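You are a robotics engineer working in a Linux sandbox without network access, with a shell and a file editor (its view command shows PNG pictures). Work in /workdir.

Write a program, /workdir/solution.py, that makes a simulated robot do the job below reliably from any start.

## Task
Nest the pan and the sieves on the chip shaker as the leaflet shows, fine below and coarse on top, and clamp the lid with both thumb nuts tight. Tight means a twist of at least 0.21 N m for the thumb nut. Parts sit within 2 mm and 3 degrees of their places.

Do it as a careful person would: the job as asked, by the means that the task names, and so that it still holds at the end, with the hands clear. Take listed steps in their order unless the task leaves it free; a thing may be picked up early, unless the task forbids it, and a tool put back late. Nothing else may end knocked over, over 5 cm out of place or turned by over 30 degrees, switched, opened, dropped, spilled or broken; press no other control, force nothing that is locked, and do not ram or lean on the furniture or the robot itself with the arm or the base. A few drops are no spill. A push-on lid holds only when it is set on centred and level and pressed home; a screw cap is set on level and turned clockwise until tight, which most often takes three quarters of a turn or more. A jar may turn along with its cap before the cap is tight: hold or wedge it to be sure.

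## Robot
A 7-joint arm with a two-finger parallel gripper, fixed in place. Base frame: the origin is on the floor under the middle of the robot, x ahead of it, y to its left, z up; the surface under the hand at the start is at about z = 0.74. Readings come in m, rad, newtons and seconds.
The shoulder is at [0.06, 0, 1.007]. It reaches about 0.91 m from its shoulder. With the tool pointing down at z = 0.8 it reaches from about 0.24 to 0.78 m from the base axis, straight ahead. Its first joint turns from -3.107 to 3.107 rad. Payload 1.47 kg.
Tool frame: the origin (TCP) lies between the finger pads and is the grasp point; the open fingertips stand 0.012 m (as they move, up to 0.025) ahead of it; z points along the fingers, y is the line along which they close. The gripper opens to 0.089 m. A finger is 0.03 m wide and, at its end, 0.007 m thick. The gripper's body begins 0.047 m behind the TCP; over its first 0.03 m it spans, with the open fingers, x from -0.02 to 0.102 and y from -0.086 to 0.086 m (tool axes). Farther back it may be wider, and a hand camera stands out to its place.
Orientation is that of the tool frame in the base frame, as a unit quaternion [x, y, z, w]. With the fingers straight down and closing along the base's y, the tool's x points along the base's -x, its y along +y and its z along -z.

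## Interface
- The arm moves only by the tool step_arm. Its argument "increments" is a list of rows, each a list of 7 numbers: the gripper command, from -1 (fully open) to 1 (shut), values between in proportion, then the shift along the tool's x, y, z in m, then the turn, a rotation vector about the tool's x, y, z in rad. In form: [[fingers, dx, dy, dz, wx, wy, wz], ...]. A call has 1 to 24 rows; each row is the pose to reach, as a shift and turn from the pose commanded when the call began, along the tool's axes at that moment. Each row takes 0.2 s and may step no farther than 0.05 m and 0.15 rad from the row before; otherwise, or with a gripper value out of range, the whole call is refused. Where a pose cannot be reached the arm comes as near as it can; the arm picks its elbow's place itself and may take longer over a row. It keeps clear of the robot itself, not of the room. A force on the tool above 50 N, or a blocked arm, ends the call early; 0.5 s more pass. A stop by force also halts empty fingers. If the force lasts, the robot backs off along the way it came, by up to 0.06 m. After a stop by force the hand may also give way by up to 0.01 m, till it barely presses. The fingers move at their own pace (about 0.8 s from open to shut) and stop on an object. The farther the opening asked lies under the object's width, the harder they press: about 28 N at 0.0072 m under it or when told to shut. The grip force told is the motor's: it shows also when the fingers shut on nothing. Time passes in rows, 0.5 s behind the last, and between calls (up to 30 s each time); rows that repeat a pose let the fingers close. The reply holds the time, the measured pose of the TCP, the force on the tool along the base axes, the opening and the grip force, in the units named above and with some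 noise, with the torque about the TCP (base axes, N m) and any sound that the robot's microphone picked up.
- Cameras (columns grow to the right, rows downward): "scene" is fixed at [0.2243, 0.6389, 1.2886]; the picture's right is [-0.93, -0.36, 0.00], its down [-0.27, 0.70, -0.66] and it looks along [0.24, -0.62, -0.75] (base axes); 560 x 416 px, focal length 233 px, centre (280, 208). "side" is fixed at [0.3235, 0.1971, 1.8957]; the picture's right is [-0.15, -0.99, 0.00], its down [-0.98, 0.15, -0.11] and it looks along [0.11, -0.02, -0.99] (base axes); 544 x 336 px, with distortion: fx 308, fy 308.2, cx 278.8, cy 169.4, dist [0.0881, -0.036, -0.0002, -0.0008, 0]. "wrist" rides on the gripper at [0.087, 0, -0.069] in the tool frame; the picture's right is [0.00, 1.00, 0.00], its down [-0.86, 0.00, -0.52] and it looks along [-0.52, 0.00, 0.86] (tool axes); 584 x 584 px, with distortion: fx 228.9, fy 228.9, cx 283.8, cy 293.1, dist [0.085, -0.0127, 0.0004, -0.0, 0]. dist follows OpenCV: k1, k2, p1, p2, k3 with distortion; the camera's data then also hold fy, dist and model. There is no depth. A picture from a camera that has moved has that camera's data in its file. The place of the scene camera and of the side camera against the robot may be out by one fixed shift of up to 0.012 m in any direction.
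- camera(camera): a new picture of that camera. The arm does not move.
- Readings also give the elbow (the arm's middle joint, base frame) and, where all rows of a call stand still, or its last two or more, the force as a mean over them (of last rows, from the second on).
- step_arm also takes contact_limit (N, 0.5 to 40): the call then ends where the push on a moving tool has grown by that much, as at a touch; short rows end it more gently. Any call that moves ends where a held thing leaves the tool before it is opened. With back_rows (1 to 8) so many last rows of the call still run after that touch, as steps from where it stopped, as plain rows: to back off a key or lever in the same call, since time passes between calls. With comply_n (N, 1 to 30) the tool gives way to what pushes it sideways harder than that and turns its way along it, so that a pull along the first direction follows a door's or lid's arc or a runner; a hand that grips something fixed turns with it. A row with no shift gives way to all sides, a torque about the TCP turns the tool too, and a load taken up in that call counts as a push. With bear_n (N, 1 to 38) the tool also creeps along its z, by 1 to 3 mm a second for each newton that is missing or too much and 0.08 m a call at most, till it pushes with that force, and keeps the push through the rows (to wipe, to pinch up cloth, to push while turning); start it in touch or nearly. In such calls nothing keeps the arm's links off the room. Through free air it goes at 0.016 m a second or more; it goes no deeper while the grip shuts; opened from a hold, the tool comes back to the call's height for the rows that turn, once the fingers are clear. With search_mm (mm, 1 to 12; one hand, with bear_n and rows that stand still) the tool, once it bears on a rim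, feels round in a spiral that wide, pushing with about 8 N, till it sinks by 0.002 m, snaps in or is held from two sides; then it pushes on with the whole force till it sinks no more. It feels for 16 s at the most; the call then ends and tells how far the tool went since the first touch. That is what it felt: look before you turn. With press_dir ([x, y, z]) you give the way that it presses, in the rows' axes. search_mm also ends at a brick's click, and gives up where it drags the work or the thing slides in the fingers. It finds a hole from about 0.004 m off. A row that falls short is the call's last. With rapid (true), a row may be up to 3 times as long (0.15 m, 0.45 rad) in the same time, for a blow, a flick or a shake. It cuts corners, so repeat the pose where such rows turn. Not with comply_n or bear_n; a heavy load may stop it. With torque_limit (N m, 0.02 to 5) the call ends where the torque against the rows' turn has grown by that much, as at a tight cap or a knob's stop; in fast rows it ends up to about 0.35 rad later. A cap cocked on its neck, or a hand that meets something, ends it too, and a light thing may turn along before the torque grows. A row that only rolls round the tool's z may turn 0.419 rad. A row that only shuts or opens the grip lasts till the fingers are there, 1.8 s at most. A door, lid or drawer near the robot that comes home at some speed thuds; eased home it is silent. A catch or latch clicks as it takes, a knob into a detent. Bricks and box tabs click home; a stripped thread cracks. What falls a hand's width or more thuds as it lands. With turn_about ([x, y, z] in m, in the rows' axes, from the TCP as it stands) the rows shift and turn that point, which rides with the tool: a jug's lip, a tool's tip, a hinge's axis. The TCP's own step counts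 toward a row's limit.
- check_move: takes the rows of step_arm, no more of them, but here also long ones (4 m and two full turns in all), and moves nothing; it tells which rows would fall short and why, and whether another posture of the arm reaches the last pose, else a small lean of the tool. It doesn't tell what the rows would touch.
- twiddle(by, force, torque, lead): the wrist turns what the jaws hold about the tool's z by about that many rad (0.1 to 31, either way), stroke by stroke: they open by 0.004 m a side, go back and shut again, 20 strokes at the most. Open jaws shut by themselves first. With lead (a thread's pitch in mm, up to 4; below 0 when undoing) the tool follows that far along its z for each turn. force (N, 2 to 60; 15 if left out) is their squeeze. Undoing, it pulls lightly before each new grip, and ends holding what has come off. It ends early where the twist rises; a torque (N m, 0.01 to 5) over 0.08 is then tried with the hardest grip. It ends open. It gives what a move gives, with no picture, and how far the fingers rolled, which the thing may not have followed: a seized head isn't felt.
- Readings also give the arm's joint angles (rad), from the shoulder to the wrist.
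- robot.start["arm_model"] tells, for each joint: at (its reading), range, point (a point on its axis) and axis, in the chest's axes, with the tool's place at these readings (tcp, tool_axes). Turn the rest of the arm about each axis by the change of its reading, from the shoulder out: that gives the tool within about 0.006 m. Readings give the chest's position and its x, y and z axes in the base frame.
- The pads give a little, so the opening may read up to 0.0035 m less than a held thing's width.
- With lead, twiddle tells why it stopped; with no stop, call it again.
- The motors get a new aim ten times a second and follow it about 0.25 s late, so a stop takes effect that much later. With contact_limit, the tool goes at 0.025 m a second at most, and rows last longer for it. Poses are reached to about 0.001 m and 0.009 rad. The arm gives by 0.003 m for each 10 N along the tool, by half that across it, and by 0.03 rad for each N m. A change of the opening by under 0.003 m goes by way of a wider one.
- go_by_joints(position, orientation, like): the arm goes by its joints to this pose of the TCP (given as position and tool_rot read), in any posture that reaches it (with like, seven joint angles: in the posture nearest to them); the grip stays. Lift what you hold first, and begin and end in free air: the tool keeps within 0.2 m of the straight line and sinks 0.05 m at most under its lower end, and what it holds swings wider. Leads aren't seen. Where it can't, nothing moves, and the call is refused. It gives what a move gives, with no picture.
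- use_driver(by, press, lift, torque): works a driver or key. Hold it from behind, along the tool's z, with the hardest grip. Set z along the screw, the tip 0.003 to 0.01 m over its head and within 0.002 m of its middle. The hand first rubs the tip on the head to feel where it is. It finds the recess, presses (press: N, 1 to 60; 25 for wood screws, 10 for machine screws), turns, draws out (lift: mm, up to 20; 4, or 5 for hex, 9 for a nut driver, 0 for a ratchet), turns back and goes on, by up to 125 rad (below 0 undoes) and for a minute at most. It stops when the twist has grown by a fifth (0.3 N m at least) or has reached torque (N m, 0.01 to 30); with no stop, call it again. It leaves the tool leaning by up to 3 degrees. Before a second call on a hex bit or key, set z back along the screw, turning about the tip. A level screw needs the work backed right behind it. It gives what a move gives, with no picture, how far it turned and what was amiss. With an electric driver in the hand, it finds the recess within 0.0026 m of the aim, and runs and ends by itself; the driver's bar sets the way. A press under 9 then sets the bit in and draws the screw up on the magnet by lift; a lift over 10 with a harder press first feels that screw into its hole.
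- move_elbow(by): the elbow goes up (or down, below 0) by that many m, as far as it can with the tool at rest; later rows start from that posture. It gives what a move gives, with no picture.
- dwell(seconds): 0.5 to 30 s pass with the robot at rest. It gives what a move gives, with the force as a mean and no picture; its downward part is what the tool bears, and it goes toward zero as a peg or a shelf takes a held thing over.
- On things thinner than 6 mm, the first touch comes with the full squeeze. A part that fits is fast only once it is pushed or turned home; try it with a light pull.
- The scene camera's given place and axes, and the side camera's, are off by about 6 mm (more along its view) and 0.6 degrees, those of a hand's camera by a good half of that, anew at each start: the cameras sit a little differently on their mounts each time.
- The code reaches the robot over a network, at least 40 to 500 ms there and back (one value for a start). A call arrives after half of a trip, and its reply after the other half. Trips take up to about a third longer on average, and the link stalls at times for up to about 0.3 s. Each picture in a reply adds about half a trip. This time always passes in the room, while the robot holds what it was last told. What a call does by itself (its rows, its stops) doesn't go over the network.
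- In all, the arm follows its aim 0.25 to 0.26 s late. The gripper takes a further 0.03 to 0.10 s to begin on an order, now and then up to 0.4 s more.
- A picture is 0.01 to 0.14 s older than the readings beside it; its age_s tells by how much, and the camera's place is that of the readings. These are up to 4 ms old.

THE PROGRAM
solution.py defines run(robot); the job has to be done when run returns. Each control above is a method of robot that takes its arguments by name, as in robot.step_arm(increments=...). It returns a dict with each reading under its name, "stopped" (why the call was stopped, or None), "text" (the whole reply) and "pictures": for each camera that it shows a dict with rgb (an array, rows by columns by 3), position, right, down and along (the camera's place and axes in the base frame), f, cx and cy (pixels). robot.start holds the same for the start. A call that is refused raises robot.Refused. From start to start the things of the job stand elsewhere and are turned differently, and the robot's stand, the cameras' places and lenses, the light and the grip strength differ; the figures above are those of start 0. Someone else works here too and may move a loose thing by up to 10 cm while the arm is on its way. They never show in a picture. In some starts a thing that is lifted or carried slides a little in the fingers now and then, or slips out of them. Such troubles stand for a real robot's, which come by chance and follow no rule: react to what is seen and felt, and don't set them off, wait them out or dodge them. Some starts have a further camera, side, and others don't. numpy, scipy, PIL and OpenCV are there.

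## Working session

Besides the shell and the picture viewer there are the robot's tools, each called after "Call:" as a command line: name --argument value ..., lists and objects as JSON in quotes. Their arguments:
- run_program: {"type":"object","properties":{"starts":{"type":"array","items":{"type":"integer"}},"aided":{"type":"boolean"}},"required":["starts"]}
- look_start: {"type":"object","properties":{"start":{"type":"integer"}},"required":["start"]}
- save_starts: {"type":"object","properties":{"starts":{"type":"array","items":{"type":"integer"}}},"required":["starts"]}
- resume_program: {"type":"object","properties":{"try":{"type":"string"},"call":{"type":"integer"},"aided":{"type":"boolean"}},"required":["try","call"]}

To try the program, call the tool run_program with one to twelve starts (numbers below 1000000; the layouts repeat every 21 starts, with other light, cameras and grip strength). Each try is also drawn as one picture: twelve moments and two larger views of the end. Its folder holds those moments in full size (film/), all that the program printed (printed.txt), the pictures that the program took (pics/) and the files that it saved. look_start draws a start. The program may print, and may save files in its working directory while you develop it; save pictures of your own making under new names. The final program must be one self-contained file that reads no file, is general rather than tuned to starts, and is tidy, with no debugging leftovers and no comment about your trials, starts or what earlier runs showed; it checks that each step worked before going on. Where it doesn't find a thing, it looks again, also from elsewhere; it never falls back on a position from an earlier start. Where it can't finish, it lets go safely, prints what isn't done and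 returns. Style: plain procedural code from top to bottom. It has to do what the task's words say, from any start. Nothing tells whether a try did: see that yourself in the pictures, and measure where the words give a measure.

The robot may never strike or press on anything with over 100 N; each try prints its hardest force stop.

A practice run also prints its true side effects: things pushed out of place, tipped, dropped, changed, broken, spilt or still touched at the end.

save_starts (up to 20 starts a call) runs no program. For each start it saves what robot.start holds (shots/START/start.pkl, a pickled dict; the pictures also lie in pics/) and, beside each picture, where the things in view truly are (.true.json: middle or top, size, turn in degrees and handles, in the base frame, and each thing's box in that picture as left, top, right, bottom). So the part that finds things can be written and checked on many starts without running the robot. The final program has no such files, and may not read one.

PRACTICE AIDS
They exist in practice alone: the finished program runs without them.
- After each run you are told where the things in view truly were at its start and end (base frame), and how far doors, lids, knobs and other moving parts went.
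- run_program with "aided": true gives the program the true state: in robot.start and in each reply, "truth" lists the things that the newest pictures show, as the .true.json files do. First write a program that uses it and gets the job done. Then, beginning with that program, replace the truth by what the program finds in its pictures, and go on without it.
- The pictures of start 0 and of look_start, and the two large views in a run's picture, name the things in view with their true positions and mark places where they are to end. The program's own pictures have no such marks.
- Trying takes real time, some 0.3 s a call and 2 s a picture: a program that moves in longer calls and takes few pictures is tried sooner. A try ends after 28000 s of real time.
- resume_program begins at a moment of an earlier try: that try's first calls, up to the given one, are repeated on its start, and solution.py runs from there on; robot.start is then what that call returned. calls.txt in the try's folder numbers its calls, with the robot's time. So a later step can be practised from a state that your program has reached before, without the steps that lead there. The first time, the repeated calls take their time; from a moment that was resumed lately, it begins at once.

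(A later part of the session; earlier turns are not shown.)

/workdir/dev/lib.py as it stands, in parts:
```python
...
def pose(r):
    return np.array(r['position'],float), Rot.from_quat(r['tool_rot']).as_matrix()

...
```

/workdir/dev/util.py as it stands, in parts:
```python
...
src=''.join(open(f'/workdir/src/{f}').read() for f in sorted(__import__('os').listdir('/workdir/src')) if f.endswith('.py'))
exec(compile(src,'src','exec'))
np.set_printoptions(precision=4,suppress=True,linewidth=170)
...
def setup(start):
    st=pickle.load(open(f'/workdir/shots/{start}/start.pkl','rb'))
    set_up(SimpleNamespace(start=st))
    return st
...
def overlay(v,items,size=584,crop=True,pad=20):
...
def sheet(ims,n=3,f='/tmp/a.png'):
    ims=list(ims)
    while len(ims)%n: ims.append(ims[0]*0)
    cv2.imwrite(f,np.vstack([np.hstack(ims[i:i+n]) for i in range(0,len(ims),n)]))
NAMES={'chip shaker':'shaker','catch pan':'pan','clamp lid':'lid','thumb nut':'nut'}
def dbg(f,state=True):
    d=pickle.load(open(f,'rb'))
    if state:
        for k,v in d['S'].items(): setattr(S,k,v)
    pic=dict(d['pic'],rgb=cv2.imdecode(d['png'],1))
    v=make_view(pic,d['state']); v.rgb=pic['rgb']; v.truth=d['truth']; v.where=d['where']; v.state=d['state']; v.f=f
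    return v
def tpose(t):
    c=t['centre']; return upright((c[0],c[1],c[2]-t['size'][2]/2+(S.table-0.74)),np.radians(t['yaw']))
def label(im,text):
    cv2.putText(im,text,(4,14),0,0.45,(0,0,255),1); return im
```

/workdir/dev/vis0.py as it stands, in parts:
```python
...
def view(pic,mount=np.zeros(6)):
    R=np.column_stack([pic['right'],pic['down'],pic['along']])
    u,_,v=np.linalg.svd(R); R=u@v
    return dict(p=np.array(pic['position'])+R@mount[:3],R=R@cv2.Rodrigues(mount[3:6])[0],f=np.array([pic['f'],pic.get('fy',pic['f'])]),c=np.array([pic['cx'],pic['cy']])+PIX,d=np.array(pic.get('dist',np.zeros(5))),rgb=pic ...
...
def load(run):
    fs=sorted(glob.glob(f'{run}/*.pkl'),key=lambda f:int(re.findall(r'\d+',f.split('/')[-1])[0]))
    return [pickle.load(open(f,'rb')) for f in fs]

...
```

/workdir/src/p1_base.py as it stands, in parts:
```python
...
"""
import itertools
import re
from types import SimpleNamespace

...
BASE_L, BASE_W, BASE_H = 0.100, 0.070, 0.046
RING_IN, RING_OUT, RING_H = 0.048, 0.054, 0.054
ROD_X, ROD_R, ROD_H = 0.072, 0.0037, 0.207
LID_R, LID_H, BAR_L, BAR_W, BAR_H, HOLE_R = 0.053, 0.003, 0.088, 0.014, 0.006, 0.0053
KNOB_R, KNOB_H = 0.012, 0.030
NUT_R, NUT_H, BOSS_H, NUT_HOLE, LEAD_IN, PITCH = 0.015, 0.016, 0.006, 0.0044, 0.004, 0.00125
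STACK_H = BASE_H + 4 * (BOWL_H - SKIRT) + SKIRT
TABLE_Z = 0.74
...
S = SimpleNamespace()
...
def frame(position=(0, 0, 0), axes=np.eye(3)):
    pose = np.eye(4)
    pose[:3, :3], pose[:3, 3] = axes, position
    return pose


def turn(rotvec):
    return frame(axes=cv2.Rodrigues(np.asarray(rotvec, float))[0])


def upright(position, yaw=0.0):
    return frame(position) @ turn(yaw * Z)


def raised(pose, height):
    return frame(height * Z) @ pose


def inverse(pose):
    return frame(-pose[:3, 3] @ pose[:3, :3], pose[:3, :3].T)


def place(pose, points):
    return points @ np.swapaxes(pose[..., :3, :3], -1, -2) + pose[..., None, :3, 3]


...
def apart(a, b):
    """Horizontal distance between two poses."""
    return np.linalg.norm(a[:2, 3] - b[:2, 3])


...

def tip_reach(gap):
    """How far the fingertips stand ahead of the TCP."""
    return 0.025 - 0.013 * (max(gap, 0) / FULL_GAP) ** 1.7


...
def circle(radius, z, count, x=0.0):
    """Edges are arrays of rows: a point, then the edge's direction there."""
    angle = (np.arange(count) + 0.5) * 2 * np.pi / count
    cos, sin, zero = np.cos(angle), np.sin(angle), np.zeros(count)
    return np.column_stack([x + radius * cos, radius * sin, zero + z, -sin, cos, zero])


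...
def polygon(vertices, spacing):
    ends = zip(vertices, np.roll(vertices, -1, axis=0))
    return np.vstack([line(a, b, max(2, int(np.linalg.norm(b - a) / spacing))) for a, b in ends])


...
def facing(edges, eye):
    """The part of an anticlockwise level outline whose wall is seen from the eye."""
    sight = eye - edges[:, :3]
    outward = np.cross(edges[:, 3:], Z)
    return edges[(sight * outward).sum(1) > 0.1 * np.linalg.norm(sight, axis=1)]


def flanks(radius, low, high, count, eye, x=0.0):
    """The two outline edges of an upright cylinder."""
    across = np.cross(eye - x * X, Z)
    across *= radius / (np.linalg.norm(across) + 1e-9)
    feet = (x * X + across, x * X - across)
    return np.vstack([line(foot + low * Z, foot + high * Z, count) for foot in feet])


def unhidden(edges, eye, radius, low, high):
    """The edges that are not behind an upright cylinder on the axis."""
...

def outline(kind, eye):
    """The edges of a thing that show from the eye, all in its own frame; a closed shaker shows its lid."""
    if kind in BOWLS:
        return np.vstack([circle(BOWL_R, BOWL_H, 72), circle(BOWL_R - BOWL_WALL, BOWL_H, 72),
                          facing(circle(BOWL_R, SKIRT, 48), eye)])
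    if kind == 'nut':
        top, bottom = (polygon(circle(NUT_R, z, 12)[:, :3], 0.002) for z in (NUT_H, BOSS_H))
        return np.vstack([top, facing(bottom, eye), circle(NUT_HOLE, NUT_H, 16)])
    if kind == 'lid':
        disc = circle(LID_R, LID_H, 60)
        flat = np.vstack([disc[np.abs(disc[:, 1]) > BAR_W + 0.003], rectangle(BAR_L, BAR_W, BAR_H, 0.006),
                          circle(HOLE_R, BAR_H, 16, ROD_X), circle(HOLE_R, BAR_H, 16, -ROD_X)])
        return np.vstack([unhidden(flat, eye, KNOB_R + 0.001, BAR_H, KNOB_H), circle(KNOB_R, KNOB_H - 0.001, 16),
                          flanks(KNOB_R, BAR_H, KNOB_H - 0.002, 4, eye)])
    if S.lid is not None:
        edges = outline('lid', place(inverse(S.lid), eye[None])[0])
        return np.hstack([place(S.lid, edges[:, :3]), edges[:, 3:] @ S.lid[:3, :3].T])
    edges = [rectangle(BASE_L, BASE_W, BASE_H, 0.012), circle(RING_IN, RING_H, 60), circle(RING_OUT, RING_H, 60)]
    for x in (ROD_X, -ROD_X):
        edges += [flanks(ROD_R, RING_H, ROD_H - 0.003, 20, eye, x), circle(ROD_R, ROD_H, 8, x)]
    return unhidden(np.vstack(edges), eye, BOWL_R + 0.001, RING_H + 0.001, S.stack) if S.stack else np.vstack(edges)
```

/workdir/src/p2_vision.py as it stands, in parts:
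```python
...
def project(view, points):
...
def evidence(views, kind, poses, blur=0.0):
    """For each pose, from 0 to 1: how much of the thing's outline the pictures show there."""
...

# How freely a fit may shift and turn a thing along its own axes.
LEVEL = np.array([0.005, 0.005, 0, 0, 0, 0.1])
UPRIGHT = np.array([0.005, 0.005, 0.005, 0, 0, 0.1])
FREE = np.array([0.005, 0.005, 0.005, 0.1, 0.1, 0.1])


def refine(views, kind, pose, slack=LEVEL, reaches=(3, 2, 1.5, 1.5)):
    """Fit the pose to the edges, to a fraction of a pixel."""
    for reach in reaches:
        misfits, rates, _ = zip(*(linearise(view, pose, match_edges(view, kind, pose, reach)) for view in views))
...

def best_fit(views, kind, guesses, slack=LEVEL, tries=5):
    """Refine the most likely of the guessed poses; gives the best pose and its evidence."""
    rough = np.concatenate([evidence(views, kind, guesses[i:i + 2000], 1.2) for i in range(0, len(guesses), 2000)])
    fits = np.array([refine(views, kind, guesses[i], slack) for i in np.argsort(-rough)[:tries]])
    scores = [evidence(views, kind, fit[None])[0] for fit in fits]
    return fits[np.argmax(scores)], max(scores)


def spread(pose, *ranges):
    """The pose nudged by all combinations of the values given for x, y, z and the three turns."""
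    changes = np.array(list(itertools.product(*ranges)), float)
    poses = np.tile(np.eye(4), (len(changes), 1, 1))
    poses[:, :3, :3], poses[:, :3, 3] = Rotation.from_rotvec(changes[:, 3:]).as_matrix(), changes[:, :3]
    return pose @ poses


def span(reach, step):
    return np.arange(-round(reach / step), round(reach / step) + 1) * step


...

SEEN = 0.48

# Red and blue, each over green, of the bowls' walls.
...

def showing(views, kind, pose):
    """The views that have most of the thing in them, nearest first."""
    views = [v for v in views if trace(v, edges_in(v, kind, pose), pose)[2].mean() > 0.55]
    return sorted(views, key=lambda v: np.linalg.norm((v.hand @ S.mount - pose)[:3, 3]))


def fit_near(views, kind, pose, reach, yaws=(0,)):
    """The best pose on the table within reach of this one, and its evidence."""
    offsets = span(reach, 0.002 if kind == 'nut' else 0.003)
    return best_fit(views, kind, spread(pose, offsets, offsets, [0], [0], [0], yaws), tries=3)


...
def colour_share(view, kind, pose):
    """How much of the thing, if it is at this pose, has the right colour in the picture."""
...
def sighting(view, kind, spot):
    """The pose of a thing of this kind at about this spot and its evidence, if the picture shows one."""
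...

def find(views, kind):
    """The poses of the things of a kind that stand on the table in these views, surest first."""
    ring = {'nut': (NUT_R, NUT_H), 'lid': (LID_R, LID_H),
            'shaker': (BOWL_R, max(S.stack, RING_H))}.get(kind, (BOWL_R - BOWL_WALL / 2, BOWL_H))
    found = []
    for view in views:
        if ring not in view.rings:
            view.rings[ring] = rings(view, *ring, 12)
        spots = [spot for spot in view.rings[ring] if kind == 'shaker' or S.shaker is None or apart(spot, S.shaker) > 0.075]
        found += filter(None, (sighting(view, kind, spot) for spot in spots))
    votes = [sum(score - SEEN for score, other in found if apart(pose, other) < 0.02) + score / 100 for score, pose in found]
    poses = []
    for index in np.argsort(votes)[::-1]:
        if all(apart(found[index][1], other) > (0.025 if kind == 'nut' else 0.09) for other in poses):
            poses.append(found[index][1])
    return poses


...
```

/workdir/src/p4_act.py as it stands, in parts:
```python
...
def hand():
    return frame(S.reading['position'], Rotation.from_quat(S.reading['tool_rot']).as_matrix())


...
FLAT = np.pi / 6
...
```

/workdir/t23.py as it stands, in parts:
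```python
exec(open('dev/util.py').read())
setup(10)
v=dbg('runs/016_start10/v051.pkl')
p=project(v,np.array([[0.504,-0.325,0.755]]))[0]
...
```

View /tmp/a.png

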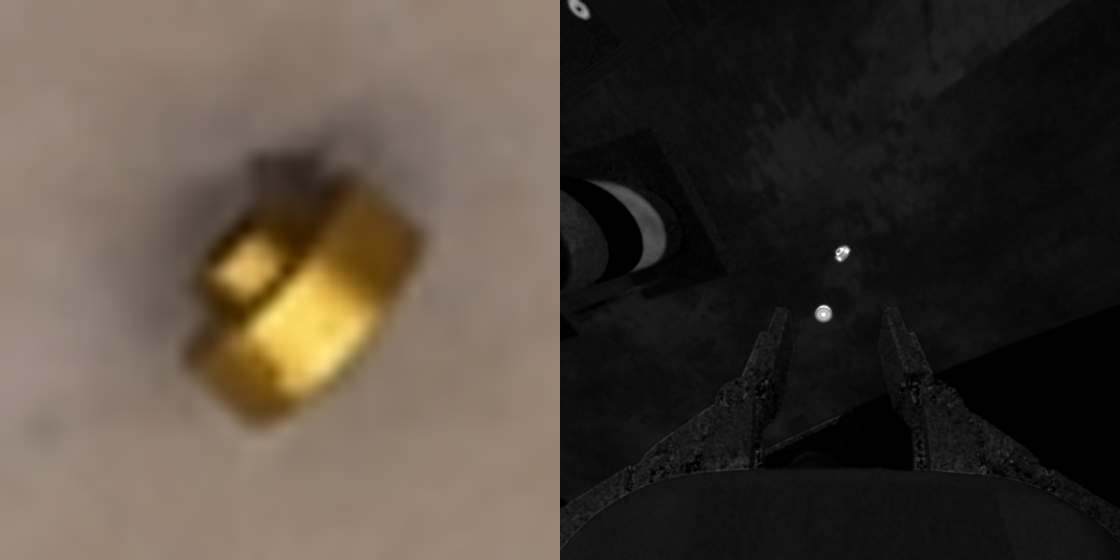

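```bash
cd /workdir; cp -r src src_bak_019; python3 - <<'E'
import re
def sub(f, a, b, n=1):
    s=open(f).read()
    assert s.count(a)>=1, (f,a)
    if n==1: assert s.count(a)==1, (f,a,s.count(a))
    open(f,'w').write(s.replace(a,b))
p1,p2,p3,p4,p5=[f'src/{x}' for x in ('p1_base.py','p2_vision.py','p3_plan.py','p4_act.py','p5_setup.py')]
sub(p1,"import itertools\nimport re\n","import itertools\n")
sub(p1,"NUT_R, NUT_H, BOSS_H, NUT_HOLE, LEAD_IN, PITCH = 0.015, 0.016, 0.006, 0.0044, 0.004, 0.00125\n",
"NUT_R, NUT_H, BOSS_R, BOSS_H, NUT_HOLE = 0.015, 0.016, 0.008, 0.006, 0.0044\nLEAD_IN, PITCH, FLAT = 0.0035, 0.00125, np.pi / 6\n")
sub(p1,'''def tip_reach(gap):''','''def lying(spot, quarters):
    """The pose of a nut that is tipped over by so many quarter turns, with its head over the spot."""
    middle = (BOSS_H + NUT_H) / 2
    height = (middle, NUT_R * np.cos(FLAT / 2), NUT_H - middle)[quarters]
    return raised(spot, height) @ turn(quarters * np.pi / 2 * Y) @ frame(-middle * Z)


def tipped(pose):
    """By how many quarter turns a thing is tipped over."""
    return 1 - round(pose[2, 2])


def tip_reach(gap):''')
sub(p1,'''def outline(kind, eye):''','''def nut_outline(eye):
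    top, bottom = (polygon(circle(NUT_R, z, 12)[:, :3], 0.002) for z in (NUT_H, BOSS_H))
    if eye[2] > np.linalg.norm(eye[:2]) / 2:
        return np.vstack([top, facing(bottom, eye), circle(NUT_HOLE, NUT_H, 16)])
    edges = [flanks(NUT_R, BOSS_H, NUT_H, 5, eye), flanks(BOSS_R, 0, BOSS_H / 2, 2, eye)]
    if eye[2] < -np.linalg.norm(eye[:2]) / 4:
        edges += [facing(top, eye), unhidden(bottom * (1, 1, -1, 1, 1, 1), eye * (1, 1, -1), BOSS_R, -BOSS_H, 0) * (1, 1, -1, 1, 1, 1),
                  circle(BOSS_R, 0, 32), circle(NUT_HOLE, 0, 16)]
    else:
        edges += [facing(top, eye), facing(bottom, eye)] + [facing(circle(BOSS_R, 0, 24), eye)] * (eye[2] < 0.02)
    return np.vstack(edges)


def outline(kind, eye):''')
sub(p1,'''        top, bottom = (polygon(circle(NUT_R, z, 12)[:, :3], 0.002) for z in (NUT_H, BOSS_H))
        return np.vstack([top, facing(bottom, eye), circle(NUT_HOLE, NUT_H, 16)])
    if kind == 'lid':''','''        return nut_outline(eye)
    if kind == 'lid':''')

sub(p2,'''# How freely a fit may shift and turn a thing along its own axes.
LEVEL = np.array([0.005, 0.005, 0, 0, 0, 0.1])
UPRIGHT = np.array([0.005, 0.005, 0.005, 0, 0, 0.1])
FREE = np.array([0.005, 0.005, 0.005, 0.1, 0.1, 0.1])


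def refine(views, kind, pose, slack=LEVEL, reaches=(3, 2, 1.5, 1.5)):
    """Fit the pose to the edges, to a fraction of a pixel."""
    for reach in reaches:''','''# How freely a fit may shift and turn a thing along its own axes.
FREE = np.array([0.005, 0.005, 0.005, 0.1, 0.1, 0.1])


def refine(views, kind, pose, slack):
    """Fit the pose to the edges, to a fraction of a pixel."""
    for reach in (3, 2, 1.5, 1.5):''')
sub(p2,"def best_fit(views, kind, guesses, slack=LEVEL, tries=5):","def best_fit(views, kind, guesses, slack, tries=5):")
sub(p2,"SEEN = 0.48\n","# The evidence that counts as seen, and the less that will do for a thing right where it is expected.\nSEEN, THERE = 0.48, 0.37\n")
sub(p2,'''    """The best pose on the table within reach of this one, and its evidence."""
    offsets = span(reach, 0.002 if kind == 'nut' else 0.003)
    return best_fit(views, kind, spread(pose, offsets, offsets, [0], [0], [0], yaws), tries=3)
''','''    """The best pose at the same height within reach of this one, and its evidence."""
    offsets, up = span(reach, 0.002 if kind == 'nut' else 0.003), np.abs(np.round(Z @ pose[:3, :3]))
    guesses = spread(frame(pose[:3, 3]), offsets, offsets, [0], [0], [0], yaws) @ frame(axes=pose[:3, :3])
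    return best_fit(views, kind, guesses, FREE * np.concatenate([1 - up, up]), tries=3)
''')
sub(p2,'''def showing(views, kind, pose):''','''def support_at(point):
    """The heights over the table at which a nut can lie under this point."""
    x, y, _ = place(inverse(S.shaker), point[None])[0]
    heights = [BASE_H if abs(x) < BASE_L and abs(y) < BASE_W else 0] * int(np.hypot(x, y) > RING_OUT)
    heights += [STACK_H + LID_H] * int(S.lid is not None and np.hypot(x, y) < LID_R)
    return heights + [ROD_H - LEAD_IN] * int(np.hypot(x + (ROD_X if S.nuts else -ROD_X), y) < 0.008)


def tumbled(view):
    """Poses that a fallen nut may have, whichever way up, at the brass-coloured spots of the picture."""
    brass = np.log(view.colour[..., 1] / view.colour[..., 2]).astype(np.float32)
    brass = cv2.GaussianBlur(brass, (0, 0), 5) - cv2.GaussianBlur(brass, (0, 0), 25)
    rows, columns = np.nonzero((brass == cv2.dilate(brass, np.ones((31, 31)))) & (brass > 0.12) & (view.open > 0))
    camera, poses = view.hand @ S.mount, []
    for pixel in np.column_stack([columns, rows]):
        ray = cv2.undistortPoints(((pixel - view.centre) / view.focal)[None, None], np.eye(3), view.dist)[0, 0]
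        ray = camera[:3, :3] @ (*ray, 1)
        for height in (0, BASE_H, STACK_H + LID_H, ROD_H - LEAD_IN):
            point = camera[:3, 3] + ray * (S.table + height + 0.012 - camera[2, 3]) / ray[2] - 0.012 * Z
            if ray[2] < -0.4 and height in support_at(point):
                poses += [lying(upright(point), 0), lying(upright(point), 2)]
                poses += [lying(upright(point, FLAT * k), 1) for k in range(12)]
    return poses


def showing(views, kind, pose):''')
sub(p2,'''        found += filter(None, (sighting(view, kind, spot) for spot in spots))
    votes = [sum(score - SEEN for score, other in found if apart(pose, other) < 0.02) + score / 100 for score, pose in found]
''','''        if kind == 'nut' and S.dropped:
            spots = tumbled(view)
        found += filter(None, (sighting(view, kind, spot) for spot in spots))
    votes = [sum(score - SEEN for score, other in found if apart(pose, other) < 0.02) + score / 100 for score, pose in found]
''')
E
cat > t24.py <<'E'
exec(open('dev/util.py').read())
setup(10)
v=dbg('runs/016_start10/v051.pkl'); S.nuts=[]; S.dropped=True
t=time.time()
P=tumbled(v); print(len(P)/14)
for p in P:
    s=None
    if colour_share(v,'nut',p)>0.4 and showing([v],'nut',p):
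        q,s=fit_near([v],'nut',p,0.003,span(0.17,0.17))
        print(tipped(p),q[:3,3],q[:2,2],round(s,2),colour_share(v,'nut',q))
print(time.time()-t)
F=find([v],'nut'); print([(tipped(p),p[:3,3]) for p in F])
sheet([overlay(v,[('nut',p)],400,pad=8) for p in F],3)
E
python3 t24.py
```

```text
4.0
0 [ 0.4988 -0.3269  0.7399] [0. 0.] 0.64 0.7361111111111112
2 [ 0.4982 -0.3269  0.7559] [0. 0.] 0.63 0.8611111111111112Traceback (most recent call last):
  File "/workdir/t24.py", line 8, in <module>
    if colour_share(v,'nut',p)>0.4 and showing([v],'nut',p):
                                       ~~~~~~~^^^^^^^^^^^^^
  File "src", line 429, in showing
  File "src", line 276, in edges_in
  File "src", line 201, in outline
  File "src", line 191, in nut_outline
TypeError: can't multiply sequence by non-int of type 'numpy.bool'
```

```bash
cd /workdir; python3 - <<'E'
s=open('src/p1_base.py').read()
a=s.index('def nut_outline'); b=s.index('def outline(')
s=s[:a]+'''def nut_outline(eye):
    top, bottom = (polygon(circle(NUT_R, z, 12)[:, :3], 0.002) for z in (NUT_H, BOSS_H))
    slope = eye[2] / (np.linalg.norm(eye[:2]) + 1e-9)
    if slope > 0.5:
        return np.vstack([top, facing(bottom, eye), circle(NUT_HOLE, NUT_H, 16)])
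    edges = [facing(top, eye), flanks(NUT_R, BOSS_H, NUT_H, 5, eye), flanks(BOSS_R, 0, BOSS_H / 2, 2, eye)]
    if slope < -0.25:
        edges += [unhidden(bottom, eye, BOSS_R, 0, BOSS_H), circle(BOSS_R, 0, 32), circle(NUT_HOLE, 0, 16)]
    else:
        edges += [facing(bottom, eye), facing(circle(BOSS_R, 0, 24), eye)]
    return np.vstack(edges)


'''+s[b:]
open('src/p1_base.py','w').write(s)
E
python3 t24.py
```

```text
4.0
0 [ 0.4988 -0.3269  0.7399] [0. 0.] 0.64 0.7361111111111112
2 [ 0.4982 -0.3269  0.7559] [0. 0.] 0.63 0.8611111111111112
1 [ 0.4911 -0.3295  0.7543] [0.9483 0.3175] 0.6 1.0
1 [ 0.491  -0.3294  0.7543] [0.9481 0.318 ] 0.6 1.0
1 [ 0.4983 -0.3365  0.7543] [0.6965 0.7176] 0.45 0.7638888888888888
1 [ 0.5023 -0.3318  0.7543] [0.1484 0.9889] 0.45 0.7638888888888888
1 [ 0.5033 -0.332   0.7543] [-0.7481  0.6636] 0.43 0.625
1 [ 0.5112 -0.3279  0.7543] [-0.8014  0.5981] 0.47 0.7638888888888888
1 [ 0.5119 -0.3226  0.7543] [-0.9492 -0.3146] 0.64 1.0
1 [ 0.5119 -0.3226  0.7543] [-0.9502 -0.3116] 0.64 1.0
1 [ 0.5072 -0.3173  0.7543] [-0.3769 -0.9263] 0.46 0.9444444444444444
1 [ 0.5024 -0.3122  0.7543] [ 0.0522 -0.9986] 0.43 0.9166666666666666
1 [ 0.4956 -0.3155  0.7543] [ 0.7283 -0.6852] 0.5 0.8055555555555556
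1 [ 0.4928 -0.3172  0.7543] [ 0.8501 -0.5267] 0.54 0.9027777777777778
0 [ 0.4202 -0.2408  0.7399] [0. 0.] 0.85 1.0
2 [ 0.4177 -0.2389  0.7559] [ 0. -0.] 0.73 1.0
1 [ 0.4093 -0.2392  0.7543] [ 0.9638 -0.2667] 0.56 1.0
1 [ 0.4088 -0.245   0.7543] [0.9763 0.2165] 0.53 1.0
1 [ 0.4134 -0.251   0.7543] [0.6695 0.7428] 0.4 1.0
1 [ 0.4245 -0.2497  0.7543] [-0.5521  0.8338] 0.55 1.0
1 [ 0.4253 -0.2494  0.7543] [-0.6161  0.7877] 0.55 1.0
1 [ 0.4298 -0.2433  0.7543] [-0.9302  0.3671] 0.54 1.0
1 [ 0.4299 -0.2428  0.7543] [-0.9387  0.3447] 0.53 1.0
1 [ 0.429  -0.2404  0.7543] [-0.9751 -0.2218] 0.51 1.0
1 [ 0.4229 -0.2279  0.7543] [-0.0677 -0.9977] 0.49 1.0
1 [ 0.4191 -0.2273  0.7543] [ 0.2055 -0.9787] 0.57 1.0
1 [ 0.4117 -0.2318  0.7543] [ 0.5842 -0.8116] 0.57 1.0
1 [ 0.4098 -0.2348  0.7543] [ 0.9257 -0.3781] 0.56 1.0
1.8442156314849854
[(0, array([ 0.4202, -0.2408,  0.7399]))]
```

View /tmp/a.png

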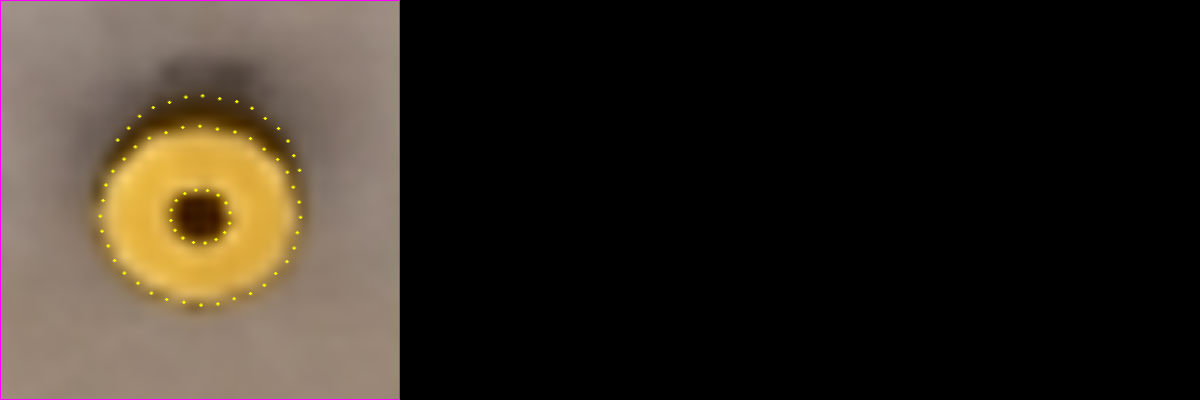

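```bash
cd /workdir; cat > t24.py <<'E'
exec(open('dev/util.py').read())
setup(10)
v=dbg('runs/016_start10/v051.pkl'); S.nuts=[]; S.dropped=True
P=tumbled(v)
ims=[]
for p in P:
    if apart(p,upright((0.5,-0.325,0)))<0.03:
        q,s=fit_near([v],'nut',p,0.003,span(0.17,0.17))
        if s>0.58: ims.append(label(overlay(v,[('nut',q)],400,pad=8),f'{tipped(q)} {s:.2f}'))
sheet(ims,3)
E
python3 t24.py
```

```text
(no output)
```

View /tmp/a.png

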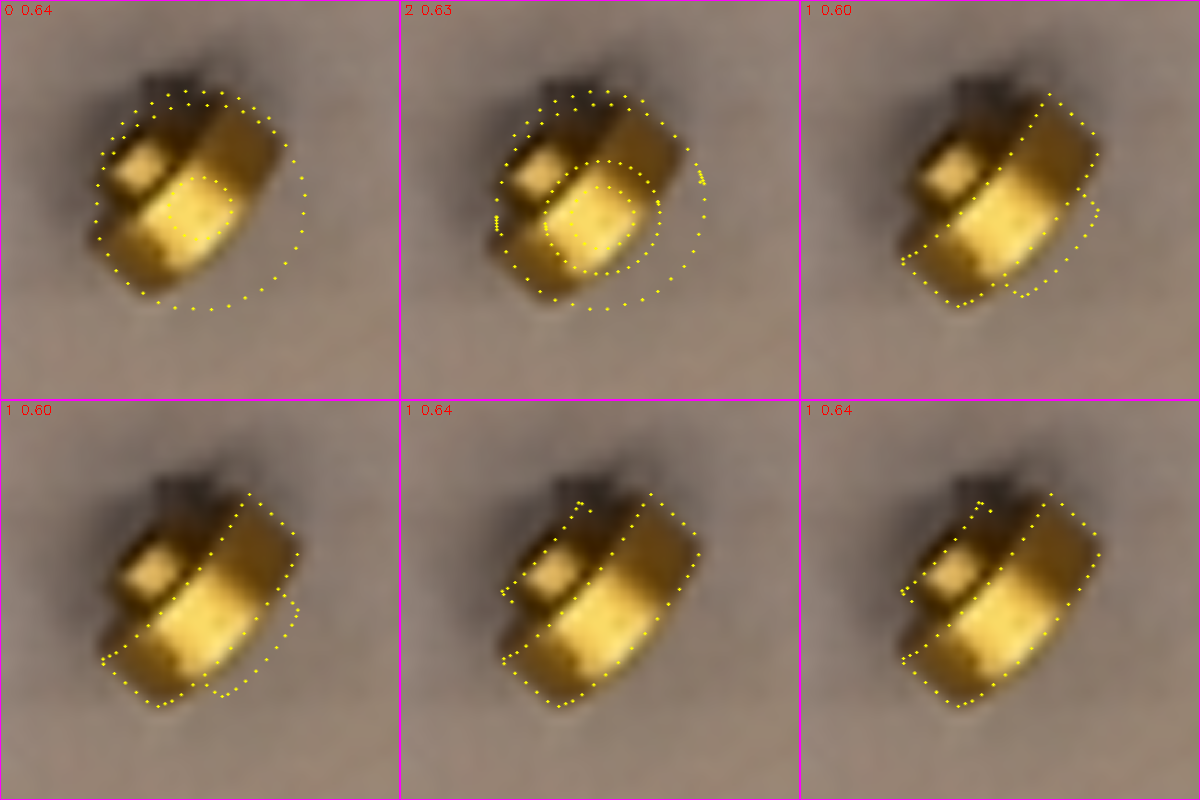

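```bash
cd /workdir; python3 - <<'E'
s=open('src/p2_vision.py').read()
a=s.index('def support_at'); b=s.index('def showing(')
s=s[:a]+s[b:]
s=s.replace('''        if kind == 'nut' and S.dropped:
            spots = tumbled(view)
        found += filter(None, (sighting(view, kind, spot) for spot in spots))
''','''        found += fallen_nuts(view) if kind == 'nut' and S.fallen else filter(None, (sighting(view, kind, spot) for spot in spots))
''')
s=s.replace('''def find(views, kind):''','''def ledges(point):
    """The heights over the table at which a nut can come to rest at this place."""
    x, y, _ = place(inverse(S.shaker), point[None])[0]
    return [height for height, there in (
        (0, abs(x) > BASE_L or abs(y) > BASE_W),
        (BASE_H, abs(x) < BASE_L and abs(y) < BASE_W and np.hypot(x, y) > RING_OUT),
        (STACK_H + LID_H, S.lid is not None and np.hypot(x, y) < LID_R),
        (ROD_H - LEAD_IN, np.hypot(x + (ROD_X if S.nuts else -ROD_X), y) < 0.008)) if there]


def overlap(view, pose, blob):
    """From 0 to 1: how well a nut at this pose covers the blob of pixels."""
    shape = np.zeros(blob.shape, np.uint8)
    for radius, low, high in ((NUT_R, BOSS_H, NUT_H), (BOSS_R, 0, BOSS_H)):
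        pixels = project(view, place(pose, np.vstack([circle(radius, z, 12)[:, :3] for z in (low, high)])))
        cv2.fillConvexPoly(shape, cv2.convexHull((16 * pixels).astype(np.int32)), 1, shift=4)
    return (shape & blob).sum() / (shape | blob).sum()


def fallen_nuts(view):
    """Sightings of nuts that may lie any way up, on the table or on the shaker."""
    brass = np.log(view.colour[..., 1] / view.colour[..., 2])
    brass = (brass - cv2.medianBlur(np.clip(100 * brass + 100, 0, 255).astype(np.uint8), 151) / 100 + 1 > 0.35) & (view.open > 0)
    _, labels, boxes, middles = cv2.connectedComponentsWithStats(brass.astype(np.uint8))
    camera, found = view.hand @ S.mount, []
    for label in np.nonzero(boxes[:, 4] > 30)[0][1:]:
        ray = cv2.undistortPoints(((middles[label] - view.centre) / view.focal)[None, None], np.eye(3), view.dist)
        ray, guesses = camera[:3, :3] @ (*ray[0, 0], 1), []
        for height in (0, BASE_H, STACK_H + LID_H, ROD_H - LEAD_IN):
            spot = camera[:3, 3] + ray * (S.table + height + 0.012 - camera[2, 3]) / ray[2] - 0.012 * Z
            if ray[2] < -0.4 and height in ledges(spot):
                guesses += [lying(upright(spot, FLAT * k), quarters) for quarters in range(3) for k in range((1, 12, 1)[quarters])]
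        blob = np.zeros(brass.shape, np.uint8)
        cv2.drawContours(blob, cv2.findContours((labels == label).astype(np.uint8), cv2.RETR_EXTERNAL, cv2.CHAIN_APPROX_NONE)[0], -1, 1, -1)
        fits = [fit_near([view], 'nut', guess, 0.003, span(0.17, 0.17)) for guess in guesses if overlap(view, guess, blob) > 0.45]
        fits = [((score + overlap(view, pose, blob)) / 2, pose) for pose, score in fits]
        found += sorted(fits, key=lambda fit: fit[0])[-1:]
    return [fit for fit in found if fit[0] > 0.66]


def find(views, kind):''')
open('src/p2_vision.py','w').write(s)
E
cat > t24.py <<'E'
exec(open('dev/util.py').read().replace("exec(compile(src,","src=src.replace('fit[0] > 0.66','fit[0] > 0.5');exec(compile(src,"))
setup(10)
import collections
R=collections.defaultdict(list); ims=[]
for r in sorted(glob.glob('runs/016*'))+sorted(glob.glob('runs/014*')):
  fs=sorted(glob.glob(r+'/v*.pkl'))
  sh=pickle.load(open(fs[8],'rb'))['S']['shaker']
  for f in fs[:4]+fs[-1:]:
    v=dbg(f); S.nuts=[]; S.fallen=True
    if S.held: continue
    if S.shaker is None: S.shaker=sh
    if not hasattr(S,'lid'): S.lid=None
    t=time.time(); F=fallen_nuts(v); R['t'].append(time.time()-t)
    T=[t for t in v.truth if t['name']=='thumb nut']
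    for s,p in F:
        c=place(p,np.array([[0,0,.008]]))[0]
        m=[t for t in T if np.linalg.norm(c-t['centre'])<0.015]
        key=('true',round(m[0]['tilt']/90),tipped(p)) if m else ('false',tipped(p))
        R[key].append(s)
        if not m or key[1]!=key[2]: ims.append((s,label(overlay(v,[('nut',p)],200,pad=8),f'{f[5:-4]} {key[0][0]}{tipped(p)} {s:.2f}')))
    for t in T:
        if t['centre'][2]<0.8 and showing([v],'nut',tpose(t)) and not any(np.linalg.norm(p[:3,3]-t['centre'])<0.02 for s,p in F): R['miss'].append(np.linalg.norm((v.hand@S.mount)[:3,3]-t['centre']))
for k,x in R.items(): print(k,len(x),np.percentile(x,[0,10,50,90,100]).round(2))
if ims: sheet([i for s,i in sorted(ims,key=lambda x:-x[0])[:24]],6)
E
time python3 t24.py
```

```text
t 84 [0.01 0.05 1.52 2.04 2.45]
('true', 0, 0) 107 [0.65 0.77 0.82 0.88 0.91]
('true', 0, 1) 2 [0.53 0.53 0.53 0.53 0.53]
('false', 2) 3 [0.56 0.56 0.57 0.57 0.57]
('true', 1, 1) 1 [0.72 0.72 0.72 0.72 0.72]
('true', 0, 2) 2 [0.7  0.71 0.77 0.82 0.84]
('false', 1) 2 [0.54 0.54 0.55 0.55 0.55]
miss 6 [0.53 0.53 0.63 0.73 0.74]
('false', 0) 3 [0.53 0.53 0.55 0.58 0.59]
real	1m57.064s
user	1m53.793s
sys	0m1.755s
```

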